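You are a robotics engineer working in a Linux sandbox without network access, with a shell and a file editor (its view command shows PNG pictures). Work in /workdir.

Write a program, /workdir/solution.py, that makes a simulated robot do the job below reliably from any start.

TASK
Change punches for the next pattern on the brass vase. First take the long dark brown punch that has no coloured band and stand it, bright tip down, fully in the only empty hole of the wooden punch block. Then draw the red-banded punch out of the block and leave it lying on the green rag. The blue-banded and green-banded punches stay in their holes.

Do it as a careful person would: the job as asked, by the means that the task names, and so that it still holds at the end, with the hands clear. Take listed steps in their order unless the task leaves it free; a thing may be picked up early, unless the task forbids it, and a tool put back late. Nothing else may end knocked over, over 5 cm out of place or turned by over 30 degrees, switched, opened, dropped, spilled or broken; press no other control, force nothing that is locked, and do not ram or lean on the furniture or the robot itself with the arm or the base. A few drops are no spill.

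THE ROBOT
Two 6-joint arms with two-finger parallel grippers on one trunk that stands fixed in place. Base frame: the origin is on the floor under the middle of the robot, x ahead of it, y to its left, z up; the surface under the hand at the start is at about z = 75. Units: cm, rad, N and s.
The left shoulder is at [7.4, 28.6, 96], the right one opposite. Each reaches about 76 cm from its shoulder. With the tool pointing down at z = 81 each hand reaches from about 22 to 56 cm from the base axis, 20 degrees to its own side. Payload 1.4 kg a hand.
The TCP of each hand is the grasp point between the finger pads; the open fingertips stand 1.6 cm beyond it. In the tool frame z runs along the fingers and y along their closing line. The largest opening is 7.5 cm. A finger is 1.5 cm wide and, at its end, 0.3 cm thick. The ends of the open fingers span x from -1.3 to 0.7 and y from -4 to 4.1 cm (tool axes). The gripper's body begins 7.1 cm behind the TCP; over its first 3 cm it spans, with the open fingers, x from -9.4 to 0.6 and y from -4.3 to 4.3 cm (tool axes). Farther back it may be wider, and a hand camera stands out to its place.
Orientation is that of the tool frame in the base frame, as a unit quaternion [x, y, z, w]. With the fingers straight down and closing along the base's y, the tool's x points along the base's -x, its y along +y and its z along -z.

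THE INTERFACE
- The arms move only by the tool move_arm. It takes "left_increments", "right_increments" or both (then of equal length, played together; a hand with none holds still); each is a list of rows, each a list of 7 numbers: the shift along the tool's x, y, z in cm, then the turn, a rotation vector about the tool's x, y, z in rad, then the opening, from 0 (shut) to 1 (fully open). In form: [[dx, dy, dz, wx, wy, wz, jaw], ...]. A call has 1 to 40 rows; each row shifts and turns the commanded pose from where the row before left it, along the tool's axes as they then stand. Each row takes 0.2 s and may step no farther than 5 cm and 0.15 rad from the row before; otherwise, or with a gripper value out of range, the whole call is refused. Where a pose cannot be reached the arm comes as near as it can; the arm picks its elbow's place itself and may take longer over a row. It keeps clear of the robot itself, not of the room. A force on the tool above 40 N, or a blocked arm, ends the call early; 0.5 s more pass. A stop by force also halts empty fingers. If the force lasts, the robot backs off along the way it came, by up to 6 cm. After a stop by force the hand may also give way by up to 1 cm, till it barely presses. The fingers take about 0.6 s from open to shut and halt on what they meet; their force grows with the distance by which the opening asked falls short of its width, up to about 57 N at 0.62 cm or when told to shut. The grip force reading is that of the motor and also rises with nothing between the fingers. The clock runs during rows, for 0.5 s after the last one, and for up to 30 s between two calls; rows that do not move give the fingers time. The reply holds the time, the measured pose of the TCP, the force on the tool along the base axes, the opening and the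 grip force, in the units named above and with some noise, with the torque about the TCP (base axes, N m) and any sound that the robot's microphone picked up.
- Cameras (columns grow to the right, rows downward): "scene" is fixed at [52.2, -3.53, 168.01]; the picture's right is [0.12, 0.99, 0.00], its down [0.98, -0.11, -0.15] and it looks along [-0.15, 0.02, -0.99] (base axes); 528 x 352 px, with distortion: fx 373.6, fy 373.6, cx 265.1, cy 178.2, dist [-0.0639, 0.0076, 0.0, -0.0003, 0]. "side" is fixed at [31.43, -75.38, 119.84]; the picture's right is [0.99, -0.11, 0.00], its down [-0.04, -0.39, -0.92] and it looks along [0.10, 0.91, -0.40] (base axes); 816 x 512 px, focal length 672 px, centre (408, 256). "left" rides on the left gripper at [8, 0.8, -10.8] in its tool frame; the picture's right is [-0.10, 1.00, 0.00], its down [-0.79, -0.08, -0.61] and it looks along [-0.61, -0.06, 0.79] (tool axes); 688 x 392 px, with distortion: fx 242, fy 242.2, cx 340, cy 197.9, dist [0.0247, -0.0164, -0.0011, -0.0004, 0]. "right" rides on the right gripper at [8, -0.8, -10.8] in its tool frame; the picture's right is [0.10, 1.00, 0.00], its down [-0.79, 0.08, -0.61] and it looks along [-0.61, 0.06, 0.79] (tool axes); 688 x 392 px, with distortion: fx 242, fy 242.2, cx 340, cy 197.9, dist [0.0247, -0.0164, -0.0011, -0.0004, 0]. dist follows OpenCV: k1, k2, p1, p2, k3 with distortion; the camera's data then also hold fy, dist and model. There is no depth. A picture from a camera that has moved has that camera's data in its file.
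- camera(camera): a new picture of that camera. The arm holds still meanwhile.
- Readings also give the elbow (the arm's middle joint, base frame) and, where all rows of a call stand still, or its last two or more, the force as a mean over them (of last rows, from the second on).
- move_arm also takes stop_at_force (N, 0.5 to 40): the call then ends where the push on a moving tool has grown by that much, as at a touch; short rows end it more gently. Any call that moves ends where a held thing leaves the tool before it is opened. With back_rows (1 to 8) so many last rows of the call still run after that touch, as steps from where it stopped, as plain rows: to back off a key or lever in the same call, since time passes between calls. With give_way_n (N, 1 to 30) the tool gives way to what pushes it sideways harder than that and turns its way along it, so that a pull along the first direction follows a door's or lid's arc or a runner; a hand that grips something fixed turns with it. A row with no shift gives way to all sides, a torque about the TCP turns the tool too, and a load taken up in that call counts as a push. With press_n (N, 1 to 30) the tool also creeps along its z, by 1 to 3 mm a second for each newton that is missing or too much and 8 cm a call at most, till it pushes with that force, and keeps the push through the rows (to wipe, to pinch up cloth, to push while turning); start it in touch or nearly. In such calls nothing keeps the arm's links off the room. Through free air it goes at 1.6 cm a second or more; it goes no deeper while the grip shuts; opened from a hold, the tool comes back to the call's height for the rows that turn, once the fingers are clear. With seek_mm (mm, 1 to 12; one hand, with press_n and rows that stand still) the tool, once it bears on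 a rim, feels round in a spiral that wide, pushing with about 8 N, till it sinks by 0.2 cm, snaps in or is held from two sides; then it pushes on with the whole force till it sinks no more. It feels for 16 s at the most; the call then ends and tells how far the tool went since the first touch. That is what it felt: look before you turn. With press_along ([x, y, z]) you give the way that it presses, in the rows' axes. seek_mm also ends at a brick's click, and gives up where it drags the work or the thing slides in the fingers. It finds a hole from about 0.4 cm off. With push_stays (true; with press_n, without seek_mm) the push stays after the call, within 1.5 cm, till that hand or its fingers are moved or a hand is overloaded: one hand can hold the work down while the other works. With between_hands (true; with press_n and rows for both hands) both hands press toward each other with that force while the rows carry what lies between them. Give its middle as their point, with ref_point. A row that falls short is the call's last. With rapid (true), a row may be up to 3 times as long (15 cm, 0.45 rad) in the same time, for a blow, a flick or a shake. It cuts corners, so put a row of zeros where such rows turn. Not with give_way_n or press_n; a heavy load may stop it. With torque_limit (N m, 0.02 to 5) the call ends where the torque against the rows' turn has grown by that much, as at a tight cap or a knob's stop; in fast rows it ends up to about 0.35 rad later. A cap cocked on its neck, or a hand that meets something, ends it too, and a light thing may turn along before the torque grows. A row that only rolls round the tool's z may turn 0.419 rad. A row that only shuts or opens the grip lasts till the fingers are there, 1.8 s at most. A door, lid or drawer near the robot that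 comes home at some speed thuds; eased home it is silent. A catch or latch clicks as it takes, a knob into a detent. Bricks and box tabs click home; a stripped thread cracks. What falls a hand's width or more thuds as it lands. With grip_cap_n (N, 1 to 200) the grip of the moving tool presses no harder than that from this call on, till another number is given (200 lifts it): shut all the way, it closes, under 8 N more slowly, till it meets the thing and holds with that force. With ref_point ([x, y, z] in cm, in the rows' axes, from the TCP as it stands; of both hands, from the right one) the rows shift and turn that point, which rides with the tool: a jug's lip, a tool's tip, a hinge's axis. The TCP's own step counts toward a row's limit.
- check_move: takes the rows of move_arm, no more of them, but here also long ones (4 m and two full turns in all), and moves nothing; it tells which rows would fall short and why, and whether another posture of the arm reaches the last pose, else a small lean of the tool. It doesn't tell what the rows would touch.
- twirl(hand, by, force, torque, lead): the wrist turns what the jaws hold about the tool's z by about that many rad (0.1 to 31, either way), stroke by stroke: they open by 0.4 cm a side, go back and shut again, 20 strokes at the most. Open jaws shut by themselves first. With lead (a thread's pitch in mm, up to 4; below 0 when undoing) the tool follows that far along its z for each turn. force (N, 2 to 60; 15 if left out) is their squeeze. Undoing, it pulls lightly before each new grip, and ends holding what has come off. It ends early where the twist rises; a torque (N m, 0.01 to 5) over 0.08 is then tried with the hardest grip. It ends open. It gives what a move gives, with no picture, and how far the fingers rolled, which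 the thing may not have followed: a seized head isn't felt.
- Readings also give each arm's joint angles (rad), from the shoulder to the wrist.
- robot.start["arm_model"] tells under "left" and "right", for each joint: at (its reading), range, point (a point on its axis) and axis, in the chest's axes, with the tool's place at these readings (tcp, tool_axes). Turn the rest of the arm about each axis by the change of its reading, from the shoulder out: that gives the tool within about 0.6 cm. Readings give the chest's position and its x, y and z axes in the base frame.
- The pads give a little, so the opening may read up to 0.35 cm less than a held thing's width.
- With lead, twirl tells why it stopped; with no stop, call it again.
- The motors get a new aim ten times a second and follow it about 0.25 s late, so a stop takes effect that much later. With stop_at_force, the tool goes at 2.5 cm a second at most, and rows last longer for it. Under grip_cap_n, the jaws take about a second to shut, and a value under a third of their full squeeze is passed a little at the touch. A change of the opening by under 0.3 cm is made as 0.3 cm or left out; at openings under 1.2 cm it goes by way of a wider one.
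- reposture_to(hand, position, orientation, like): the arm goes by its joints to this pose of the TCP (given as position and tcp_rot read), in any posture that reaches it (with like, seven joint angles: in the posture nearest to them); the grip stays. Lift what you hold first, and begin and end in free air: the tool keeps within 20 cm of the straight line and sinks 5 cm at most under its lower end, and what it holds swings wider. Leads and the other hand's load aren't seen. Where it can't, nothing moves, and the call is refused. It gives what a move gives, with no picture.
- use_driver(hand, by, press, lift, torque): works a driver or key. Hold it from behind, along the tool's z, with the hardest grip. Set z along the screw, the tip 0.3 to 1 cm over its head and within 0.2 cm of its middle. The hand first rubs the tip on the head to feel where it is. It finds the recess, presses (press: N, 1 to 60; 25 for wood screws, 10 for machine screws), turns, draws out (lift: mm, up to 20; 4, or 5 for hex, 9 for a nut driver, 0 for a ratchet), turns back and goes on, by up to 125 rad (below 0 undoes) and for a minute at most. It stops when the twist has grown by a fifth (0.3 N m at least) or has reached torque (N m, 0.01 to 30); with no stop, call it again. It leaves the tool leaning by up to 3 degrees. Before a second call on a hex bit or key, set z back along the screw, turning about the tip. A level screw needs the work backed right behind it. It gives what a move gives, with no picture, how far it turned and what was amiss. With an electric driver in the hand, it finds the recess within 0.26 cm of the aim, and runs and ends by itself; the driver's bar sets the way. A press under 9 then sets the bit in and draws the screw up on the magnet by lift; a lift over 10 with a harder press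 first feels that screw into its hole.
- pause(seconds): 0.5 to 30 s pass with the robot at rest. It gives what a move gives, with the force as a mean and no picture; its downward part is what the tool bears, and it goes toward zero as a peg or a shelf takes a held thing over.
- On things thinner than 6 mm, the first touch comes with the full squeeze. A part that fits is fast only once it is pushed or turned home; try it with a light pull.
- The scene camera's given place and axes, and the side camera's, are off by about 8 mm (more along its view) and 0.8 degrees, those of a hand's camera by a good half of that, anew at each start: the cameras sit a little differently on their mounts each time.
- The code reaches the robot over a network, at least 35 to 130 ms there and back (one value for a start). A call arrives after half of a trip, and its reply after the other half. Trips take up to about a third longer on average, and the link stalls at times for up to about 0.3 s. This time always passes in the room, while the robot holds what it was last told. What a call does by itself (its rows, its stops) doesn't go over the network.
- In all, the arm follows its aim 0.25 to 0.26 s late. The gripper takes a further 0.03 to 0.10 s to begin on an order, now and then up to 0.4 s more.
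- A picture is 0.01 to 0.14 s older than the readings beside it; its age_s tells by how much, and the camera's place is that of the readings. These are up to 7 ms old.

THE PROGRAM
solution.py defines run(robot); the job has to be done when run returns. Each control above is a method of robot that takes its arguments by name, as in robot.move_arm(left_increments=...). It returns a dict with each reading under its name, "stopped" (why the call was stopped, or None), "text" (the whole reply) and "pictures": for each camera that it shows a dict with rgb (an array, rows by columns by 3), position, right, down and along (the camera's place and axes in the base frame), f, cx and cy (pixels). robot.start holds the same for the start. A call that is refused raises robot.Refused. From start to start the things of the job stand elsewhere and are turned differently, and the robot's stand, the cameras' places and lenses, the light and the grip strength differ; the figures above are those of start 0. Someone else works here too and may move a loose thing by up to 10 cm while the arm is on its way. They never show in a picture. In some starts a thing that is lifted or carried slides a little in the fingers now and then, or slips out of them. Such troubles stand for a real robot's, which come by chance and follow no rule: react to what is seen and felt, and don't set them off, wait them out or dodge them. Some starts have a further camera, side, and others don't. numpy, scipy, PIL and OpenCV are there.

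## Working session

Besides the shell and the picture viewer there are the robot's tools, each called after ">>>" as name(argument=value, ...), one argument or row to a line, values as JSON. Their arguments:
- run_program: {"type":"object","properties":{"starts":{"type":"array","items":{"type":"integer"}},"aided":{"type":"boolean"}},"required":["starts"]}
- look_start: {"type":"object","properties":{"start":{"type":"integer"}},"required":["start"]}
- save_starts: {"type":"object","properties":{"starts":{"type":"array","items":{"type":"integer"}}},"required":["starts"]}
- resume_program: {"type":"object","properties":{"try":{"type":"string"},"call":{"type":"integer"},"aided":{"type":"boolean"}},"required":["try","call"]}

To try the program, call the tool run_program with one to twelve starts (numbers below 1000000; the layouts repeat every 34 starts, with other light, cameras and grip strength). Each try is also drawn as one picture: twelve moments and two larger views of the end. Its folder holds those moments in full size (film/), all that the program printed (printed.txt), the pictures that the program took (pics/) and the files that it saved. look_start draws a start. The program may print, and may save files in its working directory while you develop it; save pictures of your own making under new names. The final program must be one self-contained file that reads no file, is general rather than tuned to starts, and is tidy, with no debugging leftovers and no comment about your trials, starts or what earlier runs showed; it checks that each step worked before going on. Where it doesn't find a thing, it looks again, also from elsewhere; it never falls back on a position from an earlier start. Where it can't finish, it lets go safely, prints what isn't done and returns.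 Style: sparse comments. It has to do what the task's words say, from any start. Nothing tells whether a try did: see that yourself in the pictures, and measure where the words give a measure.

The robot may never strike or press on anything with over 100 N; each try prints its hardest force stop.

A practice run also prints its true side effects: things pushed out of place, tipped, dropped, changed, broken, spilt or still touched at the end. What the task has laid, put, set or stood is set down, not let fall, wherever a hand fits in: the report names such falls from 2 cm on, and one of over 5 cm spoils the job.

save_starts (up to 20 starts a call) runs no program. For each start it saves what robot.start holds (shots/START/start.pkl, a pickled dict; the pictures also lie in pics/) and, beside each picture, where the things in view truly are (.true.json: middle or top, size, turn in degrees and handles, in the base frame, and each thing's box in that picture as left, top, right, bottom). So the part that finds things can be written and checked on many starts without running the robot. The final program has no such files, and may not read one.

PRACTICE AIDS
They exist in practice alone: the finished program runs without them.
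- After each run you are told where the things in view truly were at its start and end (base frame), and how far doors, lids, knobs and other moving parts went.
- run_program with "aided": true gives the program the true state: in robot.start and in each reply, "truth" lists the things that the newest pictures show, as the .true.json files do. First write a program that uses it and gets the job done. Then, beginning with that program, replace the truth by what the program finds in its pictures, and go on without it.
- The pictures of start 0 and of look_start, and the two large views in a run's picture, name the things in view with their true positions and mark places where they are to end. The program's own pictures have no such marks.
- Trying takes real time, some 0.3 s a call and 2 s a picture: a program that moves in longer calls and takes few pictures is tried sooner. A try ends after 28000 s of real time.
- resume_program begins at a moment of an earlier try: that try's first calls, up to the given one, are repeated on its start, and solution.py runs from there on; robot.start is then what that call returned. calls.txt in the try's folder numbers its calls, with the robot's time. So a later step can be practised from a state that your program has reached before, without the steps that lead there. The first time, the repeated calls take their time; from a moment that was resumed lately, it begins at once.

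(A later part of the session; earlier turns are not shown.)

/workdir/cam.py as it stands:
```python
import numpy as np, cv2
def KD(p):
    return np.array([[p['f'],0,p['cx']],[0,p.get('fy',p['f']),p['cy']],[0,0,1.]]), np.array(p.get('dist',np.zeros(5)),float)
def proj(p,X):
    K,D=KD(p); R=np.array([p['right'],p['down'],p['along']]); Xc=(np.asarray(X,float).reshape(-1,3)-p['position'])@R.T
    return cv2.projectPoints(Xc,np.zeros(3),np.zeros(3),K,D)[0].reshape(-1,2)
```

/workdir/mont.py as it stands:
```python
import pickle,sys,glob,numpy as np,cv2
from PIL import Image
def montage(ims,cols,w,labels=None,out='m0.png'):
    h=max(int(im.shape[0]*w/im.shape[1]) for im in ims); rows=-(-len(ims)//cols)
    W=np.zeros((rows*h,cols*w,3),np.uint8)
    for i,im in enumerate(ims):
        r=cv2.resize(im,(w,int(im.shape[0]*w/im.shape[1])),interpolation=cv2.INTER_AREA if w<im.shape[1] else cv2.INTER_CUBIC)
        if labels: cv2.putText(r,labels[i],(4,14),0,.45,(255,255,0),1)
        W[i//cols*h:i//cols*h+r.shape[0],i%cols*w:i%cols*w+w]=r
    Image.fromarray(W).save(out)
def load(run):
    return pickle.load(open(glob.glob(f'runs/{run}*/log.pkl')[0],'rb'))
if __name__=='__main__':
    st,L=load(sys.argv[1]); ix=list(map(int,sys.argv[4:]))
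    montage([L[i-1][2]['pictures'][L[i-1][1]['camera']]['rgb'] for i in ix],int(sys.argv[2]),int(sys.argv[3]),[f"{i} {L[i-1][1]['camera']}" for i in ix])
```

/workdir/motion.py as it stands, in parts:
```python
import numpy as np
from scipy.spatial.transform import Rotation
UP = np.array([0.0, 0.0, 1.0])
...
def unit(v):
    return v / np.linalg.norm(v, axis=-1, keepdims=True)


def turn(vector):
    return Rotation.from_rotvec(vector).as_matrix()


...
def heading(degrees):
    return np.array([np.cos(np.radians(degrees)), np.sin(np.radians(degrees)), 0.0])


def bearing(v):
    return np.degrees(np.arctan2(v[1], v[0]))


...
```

View /workdir/m0.png

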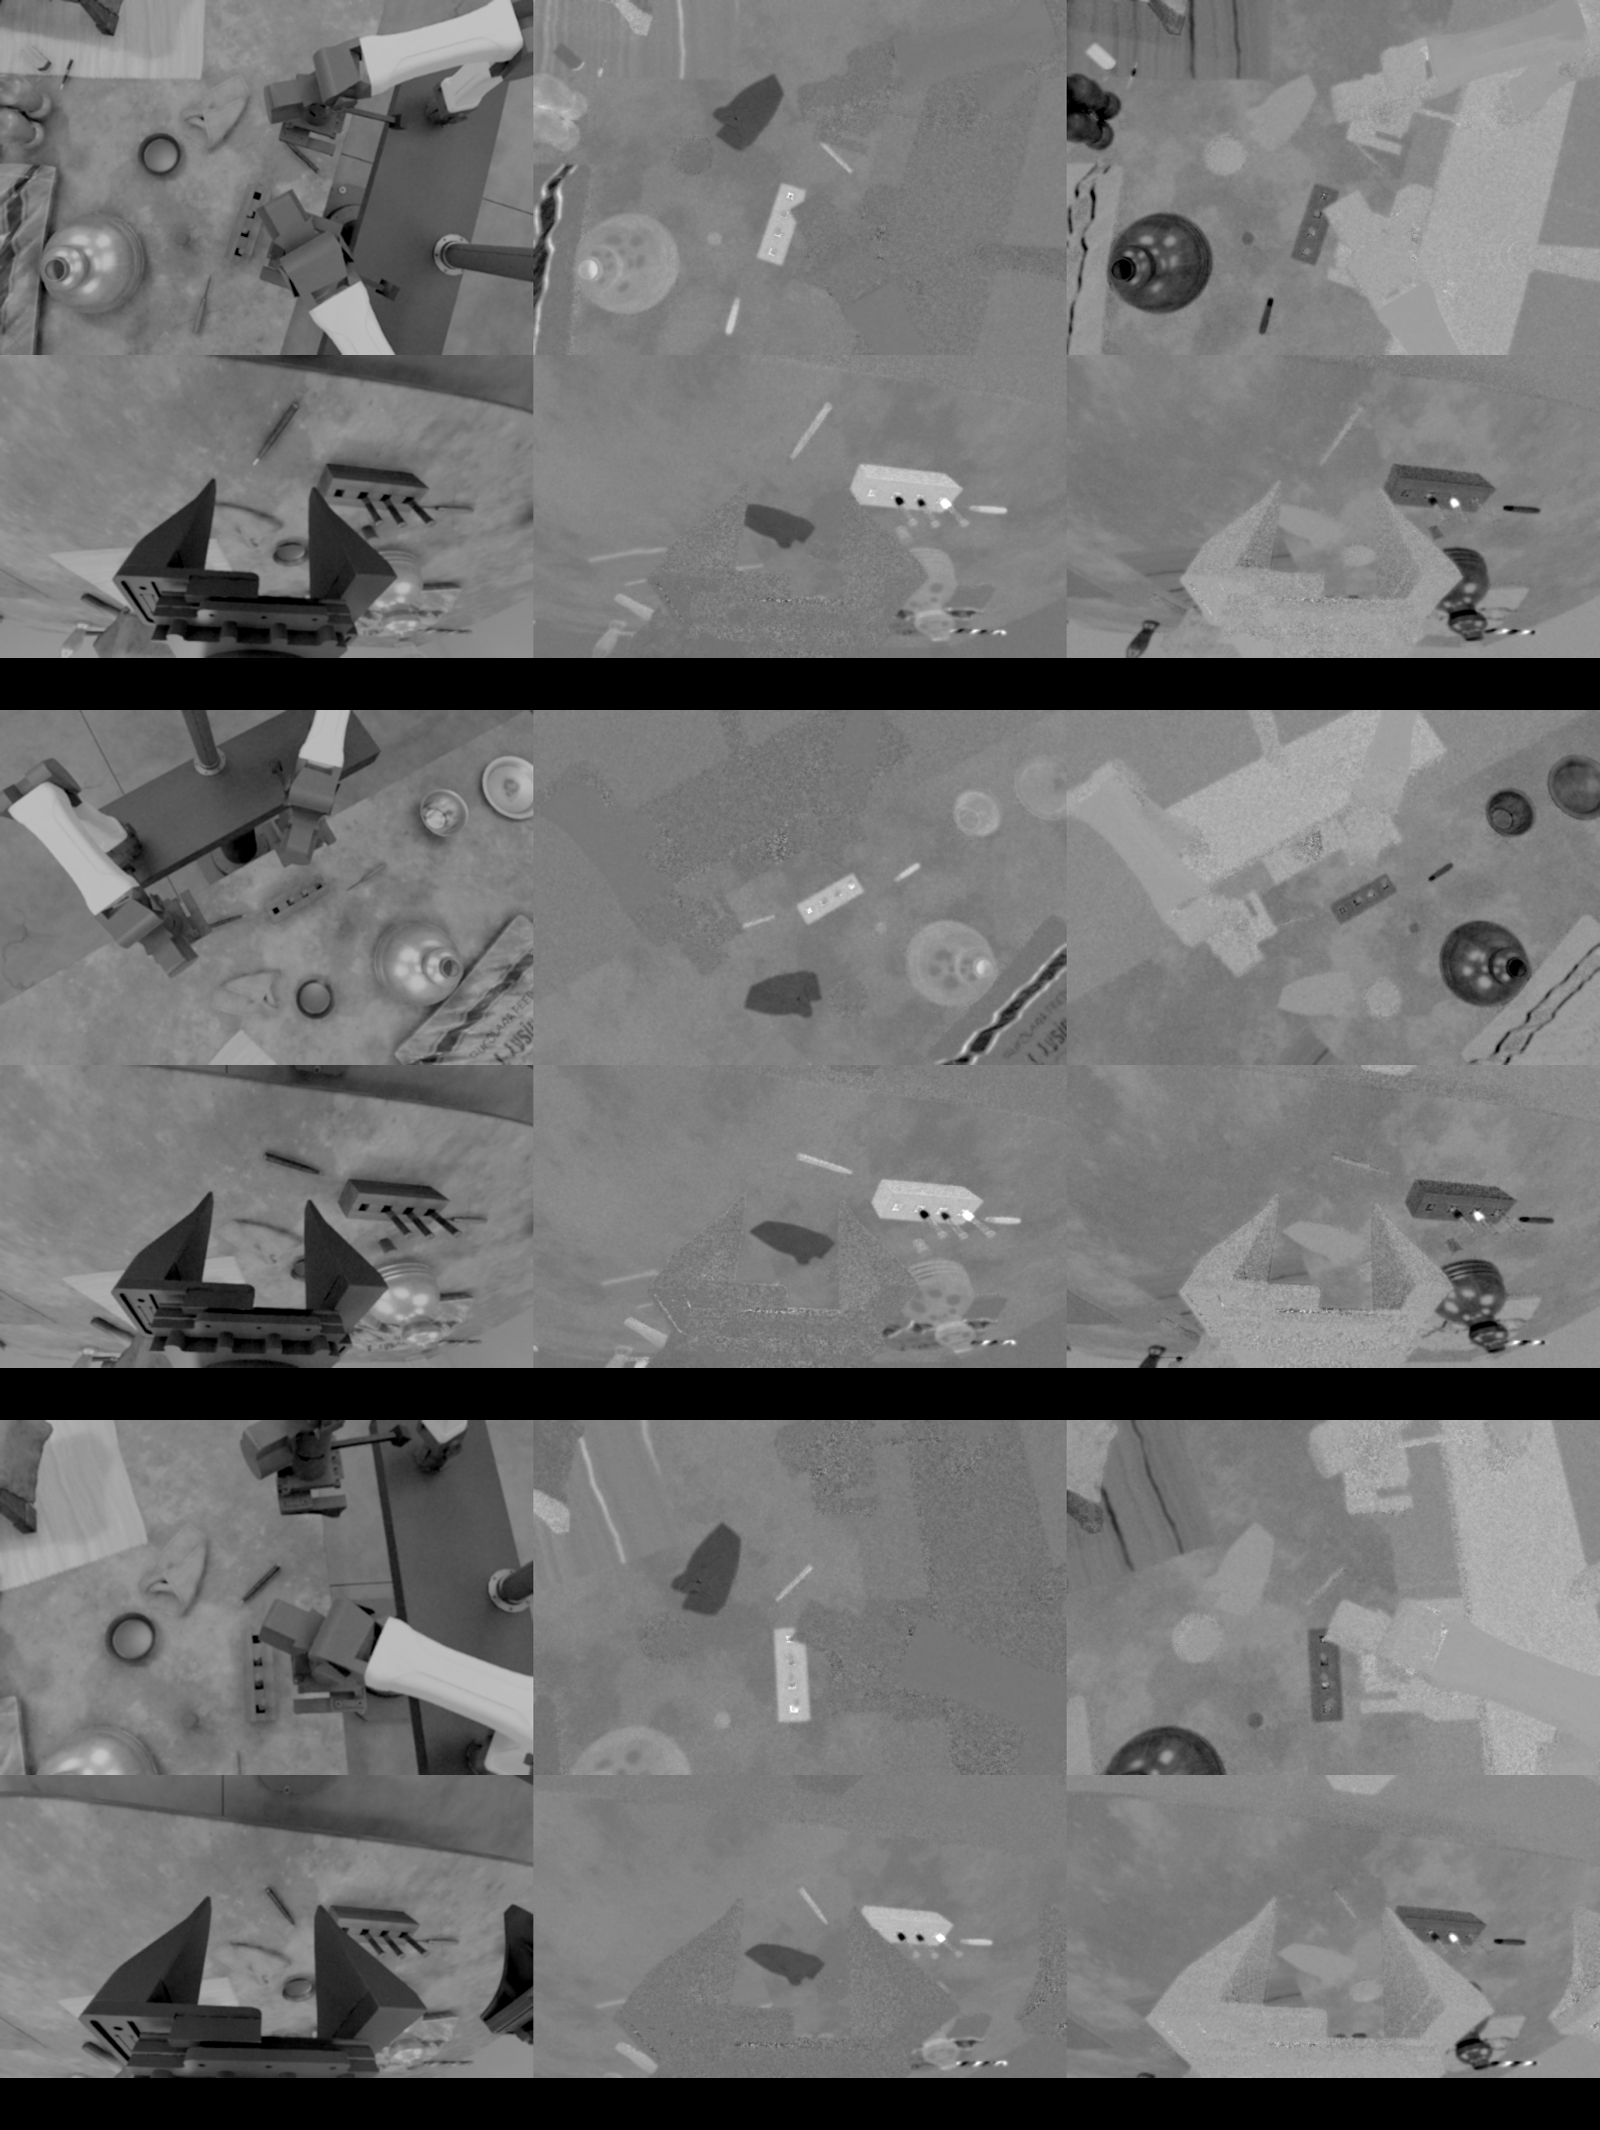

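```bash
cd /workdir; python3 - <<'E'
from cam import *
from mont import *
from motion import *
st,L=load('006')
def rect(p,o,u,v,ru,rv,res):
    a,b=np.meshgrid(np.arange(-ru,ru,1/res),np.arange(-rv,rv,1/res))
    uv=proj(p,o+a.reshape(-1,1)*u+b.reshape(-1,1)*v).astype(np.float32).reshape(*a.shape,2)
    im=cv2.remap(p['rgb'],uv,None,cv2.INTER_CUBIC)
    for k in range(2*ru): cv2.line(im,(k*res,0),(k*res,14 if k%5==0 else 6),(255,255,0))
    for k in range(int(2*rv)): cv2.line(im,(0,k*res),(8,k*res),(255,255,0))
    return im
ims=[]
for i,c,az,tilt in [(5,[48.1,-18,75.6],114,0),(91,[67.3,-13.1,75.7],75,0)]:
    ims.append(rect(L[i-1][2]['pictures']['right'],np.array(c),heading(az),heading(az+90),8,2,80))
d=pickle.load(open('shots/11/start.pkl','rb')); p=d['pictures']['side']
ims.append(rect(p,np.array([48.9,-22.4,75.6]),heading(147),np.cross(heading(147),unit(p['position']-[48.9,-22.4,75.6])),8,2,80))
ims.append(rect(p,np.array([45,3.9,81.9]),-UP,heading(100),8,2,80))
Image.fromarray(np.vstack(ims)).save('m0.png')
E
```

```text
(no output)
```

View /workdir/m0.png

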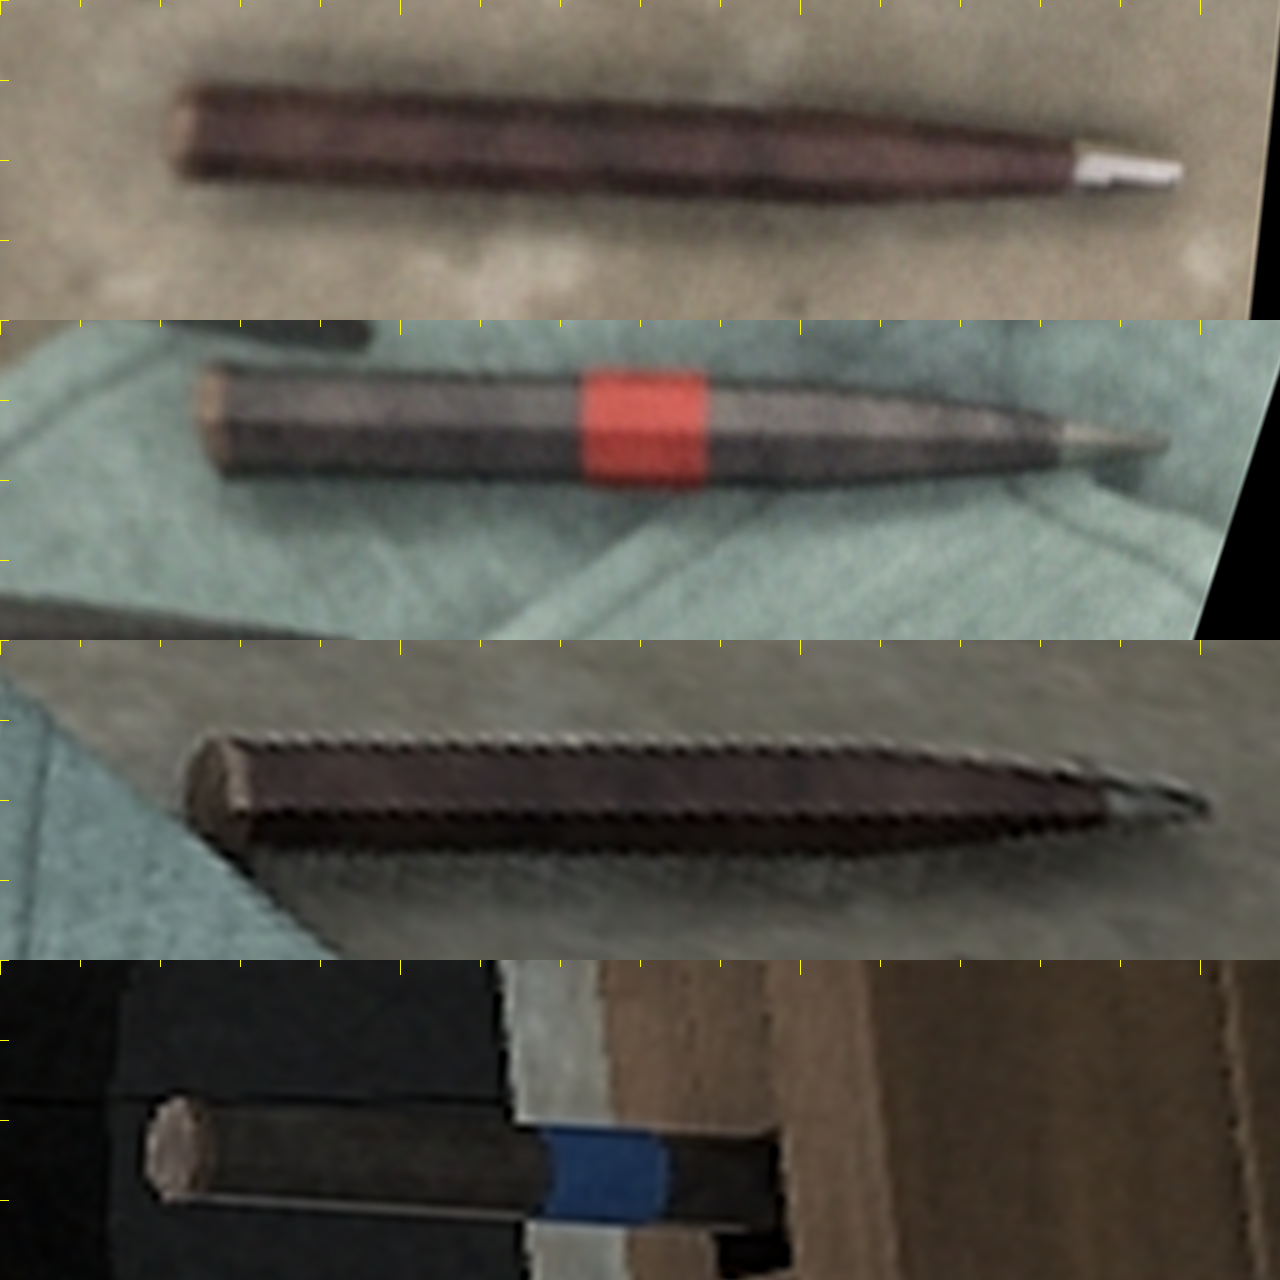

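```bash
cd /workdir; cat > vision.py <<'E'


BENCH = 75.0
BLOCK_SIZE = np.array([18.0, 6.0, 5.5])
HOLES = np.array([[along, 0.0, 0.0] for along in (-6.75, -2.25, 2.25, 6.75)])
HOLE_WIDTH, HOLE_DEPTH = 1.7, 4.3
PUNCH_LENGTH = {"dark": 12.5, "red": 11.5}
PUNCH_RADIUS, BRIGHT_TIP, BAND_MIDDLE = 0.6, 1.3, 6.25
TAPER = ([1.3, 2.8, 4.3], [0.28, 0.47, 0.63])


class View:
    """A picture with its camera. Colours are log ratios to the colour of the bench top."""

    def __init__(self, picture, tint=None, shift=0.0):
        self.eye = np.array(picture["position"], float) + shift
        self.axes = np.array([picture["right"], picture["down"], picture["along"]], float)
        self.lens = np.array([[picture["f"], 0, picture["cx"]], [0, picture.get("fy", picture["f"]), picture["cy"]],
                              [0, 0, 1]], float)
        self.dist = np.array(picture.get("dist", np.zeros(5)), float)
        logs = np.log(cv2.GaussianBlur(np.asarray(picture["rgb"], np.float32), (0, 0), 0.7) + 4)
        maps = [logs.mean(2), logs[..., 0] - logs[..., 1], logs[..., 2] - logs[..., 1]]
        if tint is None:
            bench = np.mgrid[36:70:0.5, -40:40:0.5, BENCH:BENCH + 1].reshape(3, -1).T
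            seen = np.stack([self.at(m, bench) for m in maps], 1)
            seen = seen[np.isfinite(seen[:, 0])]
            tint = np.median(seen[seen[:, 0] > np.percentile(seen[:, 0], 75) - 0.5], 0)
        self.tint = tint
        self.light, self.red, self.blue = (m - t for m, t in zip(maps, tint))
        self.steel = -self.light - 2 * np.clip(-self.blue - 0.05, 0, 0.25)
        self.wood = np.clip(self.red - 0.6 * self.blue - np.clip(-1.6 * self.blue - 2.4 * self.red, 0, None)
                            - 2 * np.clip(self.blue + 0.03, 0, None), 0.05, 0.33)

    def pixels(self, points):
        local = (points - self.eye) @ self.axes.T
        x, y = np.moveaxis(np.clip(local[..., :2] / np.maximum(local[..., 2:], 1e-3), -2, 2), -1, 0)
        k1, k2, p1, p2, k3 = self.dist
        r2 = np.minimum(x * x + y * y, 3.5)
        gain = 1 + r2 * (k1 + r2 * (k2 + r2 * k3))
        bent = np.stack([x * gain + 2 * p1 * x * y + p2 * (r2 + 2 * x * x),
                         y * gain + 2 * p2 * x * y + p1 * (r2 + 2 * y * y)], -1)
        return bent * self.lens.diagonal()[:2] + self.lens[:2, 2]

    def ray(self, pixel):
        flat = cv2.undistortPoints(np.array(pixel, float).reshape(1, 1, 2), self.lens, self.dist)
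        return unit(np.r_[flat.ravel(), 1] @ self.axes)

    def ground(self, pixel, height):
        ray = self.ray(pixel)
        return self.eye + ray * (height - self.eye[2]) / min(ray[2], -0.05)

    def at(self, image, points):
        return sample(image, self.pixels(points))


def sample(image, pixels):
    return ndimage.map_coordinates(image, [pixels[..., 1], pixels[..., 0]], order=1, cval=np.nan)


def sheet(middle, u, v, half, scale):
    """A square grid of points, columns along u and rows along v."""
    steps = np.arange(-round(half * scale), round(half * scale) + 1) / scale
    return middle + steps[None, :, None] * u + steps[:, None, None] * v


def edge(view, image, points, along, outward, weight=1.0):
    """Places where an image is expected to fall off outward: pixels, normals and weight."""
    pixels = view.pixels(points)
    normals = unit((view.pixels(points + 0.01 * along) - pixels)[:, ::-1] * [1, -1] + 1e-12)
    sign = np.sign(((view.pixels(points + 0.01 * outward) - pixels) * normals).sum(1))
    return image, pixels, normals * sign[:, None], weight


def fit_edges(outline, spread, reaches):
    """Fits the parameters of outline(x), which start at zero, to the edges in the pictures.

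    Returns them with, for each part of the outline, which of its points lie on an edge."""
    spread = np.array(spread, float)
    x = np.zeros(len(spread))
    for reach in reaches:
        parts = outline(x)
        steps = np.arange(-reach - 2, reach + 2.1, 0.5)
        profiles = np.vstack([sample(image, px[:, None] + steps[:, None] * n[:, None]) for image, px, n, _ in parts])
        inside = np.isfinite(profiles).all(1)
        fall = -2 * ndimage.gaussian_filter1d(np.nan_to_num(profiles), 1.6, order=1)
        peak = (fall * np.exp(-0.4 * (steps / reach) ** 2))[:, 3:-3].argmax(1) + 3
        a, b, c = (fall[np.arange(len(fall)), peak + k] for k in (-1, 0, 1))
        offset = steps[peak] + 0.5 * np.clip(0.5 * (a - c) / np.minimum(a - 2 * b + c, -1e-6), -1, 1)
        weight = np.concatenate([np.full(len(px), w) for _, px, _, w in parts]) * inside * np.clip(b / 0.02 - 1, 0, 1)
        pixels, normals = (np.vstack([part[k] for part in parts]) for k in (1, 2))
        J = np.stack([((np.vstack([part[1] for part in outline(x + d)]) - pixels) * normals).sum(1) * 1e3
                      for d in np.diag(1e-3 * spread)], 1)
        change = np.zeros(len(x))
        for tolerance in np.geomspace(2 * reach, max(0.3 * reach, 0.8), 6):
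            residual = offset - J @ change
            w = 0.5 * weight / (1 + (residual / tolerance) ** 2) ** 2
            change = np.linalg.solve((J.T * w) @ J + np.eye(len(x)), (J.T * w) @ offset - x / spread)
        x = x + change * spread
    good = (weight > 0) & (np.abs(offset - J @ change) < 1.3)
    ends = np.cumsum([len(part[1]) for part in parts])[:-1]
    return x, [g[seen] for g, seen in zip(np.split(good, ends), np.split(inside, ends))]


def share(groups):
    flags = np.concatenate(groups)
    return flags.mean() if len(flags) >= 4 else 0.0


class Block:
    """The middle of the block's top face and its axes: along the row of holes, across it, up."""

    def __init__(self, top, axes):
        self.top, self.axes = top, axes

    def point(self, local):
        return self.top + local @ self.axes.T

    def local(self, point):
        return (point - self.top) @ self.axes

    def corners(self):
        return self.point(np.array(list(product((-0.5, 0.5), (-0.5, 0.5), (-1, 0)))) * BLOCK_SIZE)

    def outline(self, view, eye):
        """Silhouette, then the rims of the holes, as seen from eye (in the block's own axes)."""
        middle, half, axis = -UP * BLOCK_SIZE / 2, BLOCK_SIZE / 2, np.eye(3)
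        points, along, outward = [], [], []
        for i, j, a, b in ((i, j, a, b) for i, j in combinations(range(3), 2) for a, b in product((-1, 1), repeat=2)):
            if (a * (eye - middle)[i] > half[i]) != (b * (eye - middle)[j] > half[j]):
                k = 3 - i - j
                for s in np.arange(0.5 - half[k], half[k] - 0.4, 0.5):
                    points.append(middle + (a * axis[i] + b * axis[j]) * half + s * axis[k])
                    along.append(axis[k])
                    outward.append(a * axis[i] + b * axis[j])
        parts = [edge(view, view.wood, self.point(np.array(points)), along @ self.axes.T, outward @ self.axes.T)]
        outward = np.repeat(np.r_[axis[:2], -axis[:2]], 4, 0)
        along = np.cross(UP, outward)
        rim = HOLE_WIDTH * (outward / 2 + along * np.tile([-0.3, -0.1, 0.1, 0.3], 4)[:, None])
        return parts + [edge(view, view.steel, self.point(hole + rim), along @ self.axes.T, outward @ self.axes.T)
                        for hole in HOLES]


def level_block(place, azimuth):
    return Block(np.r_[place[:2], BENCH + BLOCK_SIZE[2]], turn(np.radians(azimuth) * UP))


def find_block(view, row=90.0, wobble=0.08):
    """The block as this camera sees it, its first axis as near to the bearing row as can be."""
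    mask = cv2.morphologyEx((view.wood > 0.2).astype(np.uint8), cv2.MORPH_OPEN, np.ones((3, 3)))
    _, _, stats, middles = cv2.connectedComponentsWithStats(cv2.morphologyEx(mask, cv2.MORPH_CLOSE, np.ones((7, 7))))
    reward = mask.astype(np.float32) - 0.4

    def overlap(x):
        hull = cv2.convexHull(np.int32(8 * view.pixels(level_block(x[:2], 5 * x[2]).corners())))
        inside = cv2.fillConvexPoly(np.zeros_like(mask), hull, 1, shift=3)
        return -cv2.sumElems(reward * inside)[0]

    best, best_quality = None, 0.5
    for area, pixel in sorted(zip(stats[1:, 4], middles[1:].tolist()), reverse=True)[:5]:
        place = view.ground(pixel, BENCH + 4)
        whole = cv2.contourArea(cv2.convexHull(np.float32(view.pixels(level_block(place, row).corners()))))
        if not (15 < place[0] < 75 and abs(place[1]) < 50 and 0.3 * whole < area < 2 * whole):
            continue
        x = min((np.r_[place[:2], (row + a) / 5] for a in range(-90, 90, 15)), key=overlap)
        x = minimize(overlap, x, method="Nelder-Mead",
                     options={"initial_simplex": x + np.r_[[[0, 0, 0]], 1.5 * np.eye(3)], "maxfev": 70}).x
        block = level_block(x[:2], row + (5 * x[2] - row + 90) % 180 - 90)
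        per_cm = view.lens[0, 0] / np.linalg.norm(block.top - view.eye)
        for reaches in (per_cm * np.array([1.3, 0.9, 0.6]), [4, 3, 2, 2]):
            guess, eye = block, block.local(view.eye)

            def moved(x):
                return Block(guess.top + x[:3], turn(x[3:]) @ guess.axes)

            used = 1 if len(reaches) == 3 else None
            x, good = fit_edges(lambda x: moved(x).outline(view, eye)[:used],
                                [3, 3, 0.5 + 15 * wobble, wobble, wobble, 0.3], np.maximum(reaches, 2))
            block = moved(x)
        quality = min(share(good[:1]), share(good[1:]) + 0.25)
        if quality > best_quality:
            best, best_quality = block, quality
            best.quality = quality
    return best


def hole_contents(view, block):
    """For each hole the colour of the band that stands over it, "empty", or None if unclear."""
    found = []
    for hole in block.point(HOLES):
        side = unit(np.cross(block.axes[:, 2], view.eye - hole))
        patch = sheet(hole + (BAND_MIDDLE - HOLE_DEPTH) * block.axes[:, 2], side, block.axes[:, 2], 0.9, 6)
        red, blue, steel = (view.at(image, patch) for image in (view.red, view.blue, view.steel))
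        votes = {"red": (red > 0.55) & (blue > -0.25), "blue": (blue > 0.35) & (red < -0.15),
                 "green": (red < -0.3) & (blue < -0.08)}
        colour = max(votes, key=lambda name: votes[name].mean())
        mouth = view.at(view.steel, sheet(hole, *block.axes.T[:2], 0.5, 6))
        rim = view.at(view.steel, hole + 1.8 * np.r_[block.axes.T[:2], -block.axes.T[:2]])
        bare = np.mean(steel > np.median(rim) + 0.55) < 0.25 and np.median(mouth) > np.median(rim) + 0.25
        found.append(colour if votes[colour].mean() > 0.15 else "empty" if bare else None)
    return found


class Punch:
    def __init__(self, kind, tip, axis):
        """The axis runs from the tip to the head."""
        self.kind, self.tip, self.axis, self.length = kind, tip, unit(axis), PUNCH_LENGTH[kind]

    def point(self, from_tip):
        return self.tip + np.multiply.outer(from_tip, self.axis)

    @property
    def middle(self):
        return self.point(self.length / 2)

    def outline(self, view, first, last):
        """Both flanks between two distances from the tip, then the ends of the dark shaft."""
        s = np.linspace(first, last, 24)
        side = unit(np.cross(self.axis, self.middle - view.eye))
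        parts = [edge(view, view.steel, self.point(s) + sign * np.interp(s, *TAPER)[:, None] * side, self.axis,
                      sign * side) for sign in (-1, 1)]
        bulge = PUNCH_RADIUS * abs(self.axis @ unit(self.point(self.length) - view.eye))
        across = np.array([-0.12, -0.04, 0.04, 0.12])[:, None] * side
        for end, sign, shown in ((BRIGHT_TIP, -1, first <= 2), (self.length - 0.15 + bulge, 1, last >= self.length - 1)):
            parts.append(edge(view, view.steel, self.point(end) + across, side, sign * self.axis, float(shown)))
        return parts


def fit_punch(views, guess, spread, lean, first=1.7, last=None, reach=0.5):
    """Refines a punch on its edges; spread (cm) and lean (rad) say how far it may be off, by axis."""
    last = last or guess.length - 0.6

    def moved(x):
        axis = turn(x[3:]) @ guess.axis
        return Punch(guess.kind, guess.middle + x[:3] - axis * guess.length / 2, axis)

    per_cm = views[0].lens[0, 0] / np.linalg.norm(guess.middle - views[0].eye)
    x, good = fit_edges(lambda x: [part for view in views for part in moved(x).outline(view, first, last)],
                        np.r_[spread, lean], np.maximum(per_cm * reach * np.array([1.6, 1, 0.6, 0.3]), 2))
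    return moved(x), min(share(good[i:i + 2]) for i in range(0, len(good), 4))


def dark_bars(view, middle, u, v, half, scale, angles, length, count=1, brown=0.0):
    """The best dark bars on a plane, as (score, middle, direction); angles are from u toward v."""
    grid = sheet(middle, u, v, half, scale)
    image = view.at(view.steel + brown * np.clip(view.red, -0.1, 0.2), grid).astype(np.float32)
    image = cv2.GaussianBlur(image, (0, 0), 0.15 * scale)
    size, flank, span = len(image), round(1.1 * scale), round(length * scale) | 1
    centre, found = (size - 1) / 2, []
    for angle in angles:
        M = cv2.getRotationMatrix2D((centre, centre), float(angle), 1)
        turned = cv2.warpAffine(image, M, (size, size), borderValue=np.nan)
        ridge = turned - np.maximum(np.roll(turned, flank, 0), np.roll(turned, -flank, 0))
        ridge = np.clip(np.nan_to_num(ridge), -0.1, 0.5)
        inner, outer = (cv2.boxFilter(ridge, -1, (n, 1), normalize=False) for n in (span, span + 2 * round(2 * scale)))
        score = (inner - 0.7 * (outer - inner)) / span + 0.02 * cv2.blur(np.nan_to_num(turned), (span, 1))
        direction = u * np.cos(np.radians(angle)) + v * np.sin(np.radians(angle))
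        across = v * np.cos(np.radians(angle)) - u * np.sin(np.radians(angle))
        for _ in range(count):
            _, top, _, (column, row) = cv2.minMaxLoc(score)
            found.append((top, middle + ((column - centre) * direction + (row - centre) * across) / scale, direction))
            cv2.circle(score, (column, row), round(4 * scale), -1, -1)
    kept = []
    for bar in sorted(found, key=lambda bar: -bar[0]):
        if len(kept) < count and all(np.linalg.norm(bar[1] - other[1]) > 3 for other in kept):
            kept.append(bar)
    return kept


def find_lying(view, kind, near, half, wobble=0.08):
    """The punch of this kind that lies within half of a place, or None."""
    length, scale = PUNCH_LENGTH[kind], 4 if half > 20 else 6
    bars = dark_bars(view, np.r_[near[:2], BENCH + PUNCH_RADIUS], heading(0), heading(90), half + 8, scale,
                     np.arange(0, 180, 3), length - BRIGHT_TIP, 5)
    for score, middle, direction in bars:
        shaft = middle + np.linspace(-4.5, 4.5, 37)[:, None] * direction
        red, blue = view.at(view.red, shaft), view.at(view.blue, shaft)
        banded = np.sum((red > 0.38) & (blue > -0.25)) >= 2
        plain = np.median(red) > 0.04 and np.median(blue) > -0.08 and red.min() > -0.15
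        if score < 0.17 or not (banded and np.median(red) < 0.2 if kind == "red" else plain and not banded):
            continue
        side = np.cross(UP, direction)
        strip = view.at(view.steel, middle + np.linspace(-4.9, 4.9, 50)[:, None, None] * direction
                        + np.linspace(-1.0, 1.0, 21)[:, None] * side)
        bulk = np.nan_to_num(strip[:, 2:-2].mean(1) - strip[:, [0, -1]].mean(1))
        axis = direction if bulk[-8:].sum() > bulk[:8].sum() else -direction
        guess = Punch(kind, middle - axis * (length + BRIGHT_TIP) / 2, axis)
        punch, quality = fit_punch([view], guess, [2, 2, 0.3 + 12 * wobble], [wobble / 2, wobble / 2, 0.2])
        if quality > 0.5:
            punch.quality = (score, quality, np.median(red), np.median(blue), bulk[-8:].mean(), bulk[:8].mean())
            return punch
    return None


def find_upright(view, guess, half, first, last):
    """A punch that hangs or stands near a guess, as this camera alone can tell."""
    side = unit(np.cross(guess.axis, guess.middle - view.eye))
    middle = guess.point((first + last) / 2)
    score, place, axis = dark_bars(view, middle, guess.axis, side, (last - first) / 2 + half, 10,
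                                   np.arange(-16, 16.1, 1.5), last - first, brown=1.5)[0]
    return score, Punch(guess.kind, place - axis * (first + last) / 2, axis)


def find_rag(view, near=(58, -5), half=45):
    """Points of the bench that the rag covers, and whether all of it is in view; or None."""
    grid = sheet(np.r_[near[:2], BENCH + 1], heading(0), heading(90), half, 2)
    red, light = view.at(view.red, grid), view.at(view.light, grid)
    mask = cv2.morphologyEx(np.uint8((red < -0.11) & (light > -0.75)), cv2.MORPH_OPEN, np.ones((3, 3)))
    labels, count = ndimage.label(cv2.morphologyEx(mask, cv2.MORPH_CLOSE, np.ones((6, 6))))
    best = None
    for label in range(1, count + 1):
        patch = ndimage.binary_fill_holes(labels == label)
        wide = ndimage.distance_transform_edt(patch).max() > 5
        if wide and np.median(light[patch]) > -0.35 and (best is None or patch.sum() > best.sum()):
            best = patch
    if best is None:
        return None
    return grid[best], np.isfinite(red[ndimage.binary_dilation(best, iterations=2)]).all()
E
cat > head.py <<'E'
from itertools import combinations, product

import cv2
E
sed -i 's/^import numpy as np$/import numpy as np\nfrom scipy import ndimage\nfrom scipy.optimize import minimize/' motion.py
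cat head.py motion.py vision.py > core.py
cat > tv.py <<'E'
from core import *
import pickle,json,glob,time,sys
np.set_printoptions(precision=2,suppress=True,linewidth=200)
for s in range(20):
    d=pickle.load(open(f'shots/{s}/start.pkl','rb')); th={}
    for f in glob.glob(f'shots/{s}/pics/*.true.json'):
        for t in json.load(open(f))['things']: th.setdefault(t['name'],t)
    for c in sys.argv[1:]:
        t0=time.time(); v=View(d['pictures'][c]); w=.015 if c=='scene' else .08
        b=find_block(v,wobble=w); t1=time.time()
        p=find_lying(v,'dark',np.array([45,-5]),32,w); t2=time.time(); r=find_rag(v)
        T=th['dark chasing punch']; B=np.array(th['wooden punch block']['centre'])+[0,0,2.8]
        print(s,c[:2],'B',*((b.top-B,round(bearing(b.axes[:,0])),round(b.quality,2),''.join((x or '?')[0] for x in hole_contents(v,b))) if b else ['none']),
          'P',*((p.middle-T['centre'],round((bearing(-p.axis)-T['yaw']+180)%360-180),np.array(p.quality)) if p else ['none']),
          'R',*((r[0].mean(0)[:2]-th['green rag']['centre'][:2],len(r[0])//4,int(r[1])) if r else ['none']),f'{t1-t0:.1f} {t2-t1:.1f}')
E
python3 tv.py scene right
```

```text
0 sc B [-1.23 -0.21 -2.07] 90 1.0 ?e?? P [-0.85  0.11  0.03] 0 [0.36 1.   0.13 0.05 0.3  0.22] R [-0.82 -0.34] 184 1 0.2 0.2
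0 ri B [ 1.08  1.04 -2.71] 93 0.65 egbr P [ 1.45  0.27 -0.81] -177 [0.5  0.83 0.17 0.05 0.36 0.4 ] R [ 0.15 -0.46] 182 1 0.2 0.2
1 sc B [-0.38  0.98 -1.14] 89 0.9 ???? P [-3.95  2.94  0.01] 180 [0.38 0.92 0.15 0.03 0.06 0.3 ] R [-0.39  0.59] 187 1 0.1 0.2
1 ri B [-0.17 -0.28 -2.15] 89 0.87 egbr P [13.14 37.    0.18] 86 [0.33 0.65 0.07 0.   0.04 0.68] R [-3.78 -1.11] 135 1 0.2 0.2
2 sc B [ 1.17 -0.02 -1.82] 89 1.0 ???? P [0.81 0.29 0.01] 0 [0.47 1.   0.17 0.03 0.38 0.44] R [1.1  0.06] 186 1 0.1 0.2
2 ri B none P [-0.59 -1.92 -1.37] -2 [ 0.51  0.94  0.17 -0.01  0.49  0.57] R [-2.49 -2.69] 148 1 0.2 0.1
3 sc B [ 0.15  0.67 -0.07] 90 0.99 ???? P [ 0.09  0.56 -0.01] 1 [0.48 0.98 0.16 0.01 0.32 0.29] R [0.73 0.25] 193 1 0.1 0.1
3 ri B [-2.49  0.92 -1.5 ] 95 0.91 egbr P [11.67 46.16 -0.31] 82 [0.36 0.73 0.07 0.02 0.09 0.63] R [-1.71  0.39] 175 1 0.1 0.1
4 sc B [ 0.1   0.35 -0.38] 90 0.99 ?ee? P [-0.02  0.09 -0.04] 0 [0.48 1.   0.15 0.04 0.43 0.42] R [ 0.94 -0.61] 198 1 0.1 0.1
4 ri B none P [20.23 33.41 -0.1 ] 94 [ 0.51  0.83  0.06 -0.01 -0.03  0.76] R [1.79 1.39] 192 1 0.1 0.2
5 sc B [-0.53 -1.23 -1.31] 90 0.96 ?e?e P [-0.37 -1.36 -0.01] 0 [0.37 1.   0.13 0.05 0.29 0.27] R [-0.08 -1.97] 188 1 0.1 0.1
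5 ri B none P [1.4  2.12 0.14] -179 [0.5  0.79 0.18 0.01 0.38 0.38] R [2.02 0.64] 199 1 0.1 0.1
6 sc B [ 0.82 -0.18 -0.48] 90 0.98 ?e?? P [ 0.98 -0.5  -0.03] 0 [0.42 1.   0.16 0.04 0.34 0.35] R [ 1.74 -0.91] 197 0 0.1 0.1
6 ri B none P [-0.59  0.85 -0.47] 178 [0.48 0.83 0.18 0.04 0.37 0.27] R [-0.31  1.08] 185 1 0.2 0.1
7 sc B [ 0.03 -0.6  -0.89] 90 1.0 ?ee? P [-0.27 -2.2   0.01] -180 [0.37 0.92 0.14 0.02 0.31 0.24] R [ 0.58 -1.27] 190 1 0.1 0.1
7 ri B [ 0.77 -0.27 -2.51] 89 0.88 egbr P [-0.19 -1.9  -1.94] 178 [0.5  0.81 0.22 0.01 0.5  0.41] R [-1.93 -2.3 ] 163 1 0.1 0.1
8 sc B [ 0.03  1.11 -0.82] 89 1.0 ?e?? P [-0.21  1.03 -0.03] -1 [0.42 1.   0.13 0.04 0.3  0.3 ] R [0.34 0.49] 191 1 0.1 0.1
8 ri B [-0.95  1.23 -2.03] 93 0.91 egbr P [-0.94 -1.2   1.5 ] -177 [0.43 0.79 0.16 0.02 0.43 0.12] R [-1.41  0.04] 173 1 0.1 0.1
9 sc B [-1.34  0.35 -1.23] 90 0.91 ?ee? P [0.23 0.38 0.03] 180 [0.45 0.94 0.12 0.06 0.3  0.34] R [-0.81 -0.22] 194 1 0.1 0.1
9 ri B [ 0.02  1.33 -0.38] 94 0.95 egbr P [ 0.56  0.63 -0.53] 4 [0.47 1.   0.16 0.07 0.4  0.35] R [1.65 1.91] 188 1 0.1 0.1
10 sc B [ 0.95  1.65 -0.43] 91 1.0 ?e?? P [ 1.56  1.19 -0.01] 1 [0.34 1.   0.15 0.05 0.3  0.28] R [2.1  1.11] 195 1 0.1 0.1
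10 ri B [-0.73  2.36 -1.71] 97 0.69 egbr P none R [1.56 2.33] 205 1 0.1 0.1
11 sc B [ 1.4  -1.79 -2.17] 90 0.84 ?e?? P [ 1.39 -1.8  -0.01] 0 [0.35 0.96 0.11 0.03 0.17 0.29] R [ 1.61 -1.87] 179 1 0.1 0.1
11 ri B [-0.32  0.23 -1.02] 92 0.93 egbr P [ 2.83 43.84 -0.08] -87 [0.37 0.62 0.04 0.01 0.12 0.64] R [-1.21 -0.57] 173 1 0.1 0.1
12 sc B [-0.43 -0.54 -2.53] 90 0.9 ???? P [-1.38 -0.81 -0.01] -179 [0.47 0.96 0.14 0.03 0.39 0.28] R [-0.24  0.18] 183 1 0.1 0.1
12 ri B [ 2.2   0.12 -0.65] 89 0.63 egbr P [ 1.13 -1.38 -0.39] 177 [0.44 0.88 0.15 0.03 0.39 0.24] R [ 3.65 -2.08] 230 1 0.1 0.1
13 sc B [-2.04  0.57 -0.84] 90 0.97 ee?? P [-1.72  0.09 -0.03] 0 [0.44 1.   0.14 0.05 0.38 0.33] R [-1.02 -0.51] 200 1 0.1 0.1
13 ri B [ 2.62  1.37 -1.29] 89 0.87 egbr P [ 5.84 30.94  0.46] 123 [0.51 0.85 0.04 0.06 0.62 0.72] R none 0.1 0.1
14 sc B [-0.02 -0.02 -1.3 ] 90 1.0 ???? P [ 0.04  0.15 -0.02] 0 [0.44 1.   0.13 0.03 0.32 0.42] R [0.44 0.07] 186 1 0.1 0.1
14 ri B [-1.31  3.01 -2.83] 93 0.85 egbe P [-3.35  1.84 -0.22] 6 [0.37 0.71 0.14 0.03 0.07 0.34] R none 0.1 0.1
15 sc B [-0.49 -1.57 -0.79] 90 1.0 ???? P [-1.17 -2.87 -0.04] -179 [0.47 0.96 0.15 0.02 0.36 0.35] R [ 0.23 -1.86] 196 1 0.1 0.1
15 ri B [ 1.33  9.45 -0.7 ] 78 0.57 ber? P [-0.77  1.15 -0.09] 178 [0.44 0.85 0.16 0.05 0.47 0.26] R [0.74 2.56] 201 1 0.1 0.1
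16 sc B [-1.31 -0.2  -1.87] 90 1.0 ???? P [-1.03  0.6   0.  ] -3 [0.31 0.85 0.11 0.02 0.13 0.28] R [-0.59  0.22] 186 1 0.1 0.1
16 ri B [-1.31  2.28  1.91] 93 0.93 egbr P none R [1.12 2.7 ] 204 1 0.1 0.1
17 sc B [-1.08  0.53  0.08] 90 1.0 ?e?? P [-1.06  0.27 -0.04] 1 [0.41 1.   0.14 0.05 0.33 0.35] R [-0.3  -0.22] 196 1 0.1 0.1
17 ri B none P [ 7.72 33.16 -0.24] 40 [0.45 0.85 0.07 0.   0.19 0.62] R [-2.09 -0.03] 154 1 0.1 0.1
18 sc B [ 0.61  1.19 -0.25] 90 0.98 ?eer P [-0.6   0.18 -0.05] 179 [0.4  0.96 0.15 0.04 0.31 0.23] R none 0.1 0.1
18 ri B [-0.78  0.51 -0.37] 93 0.88 egbr P [ 0.61 -0.23 -0.38] 3 [0.44 1.   0.17 0.04 0.34 0.35] R [ 1.6  -0.16] 203 1 0.1 0.1
19 sc B [ 0.08  0.26 -1.6 ] 90 0.71 ??e? P [0.17 0.6  0.  ] 1 [0.4  1.   0.17 0.03 0.38 0.27] R [0.29 0.58] 183 1 0.1 0.1
19 ri B none P [12.86 30.13 -0.11] -126 [0.42 0.71 0.06 0.02 0.41 0.38] R [ 0.91 -0.03] 200 1 0.1 0.1
```

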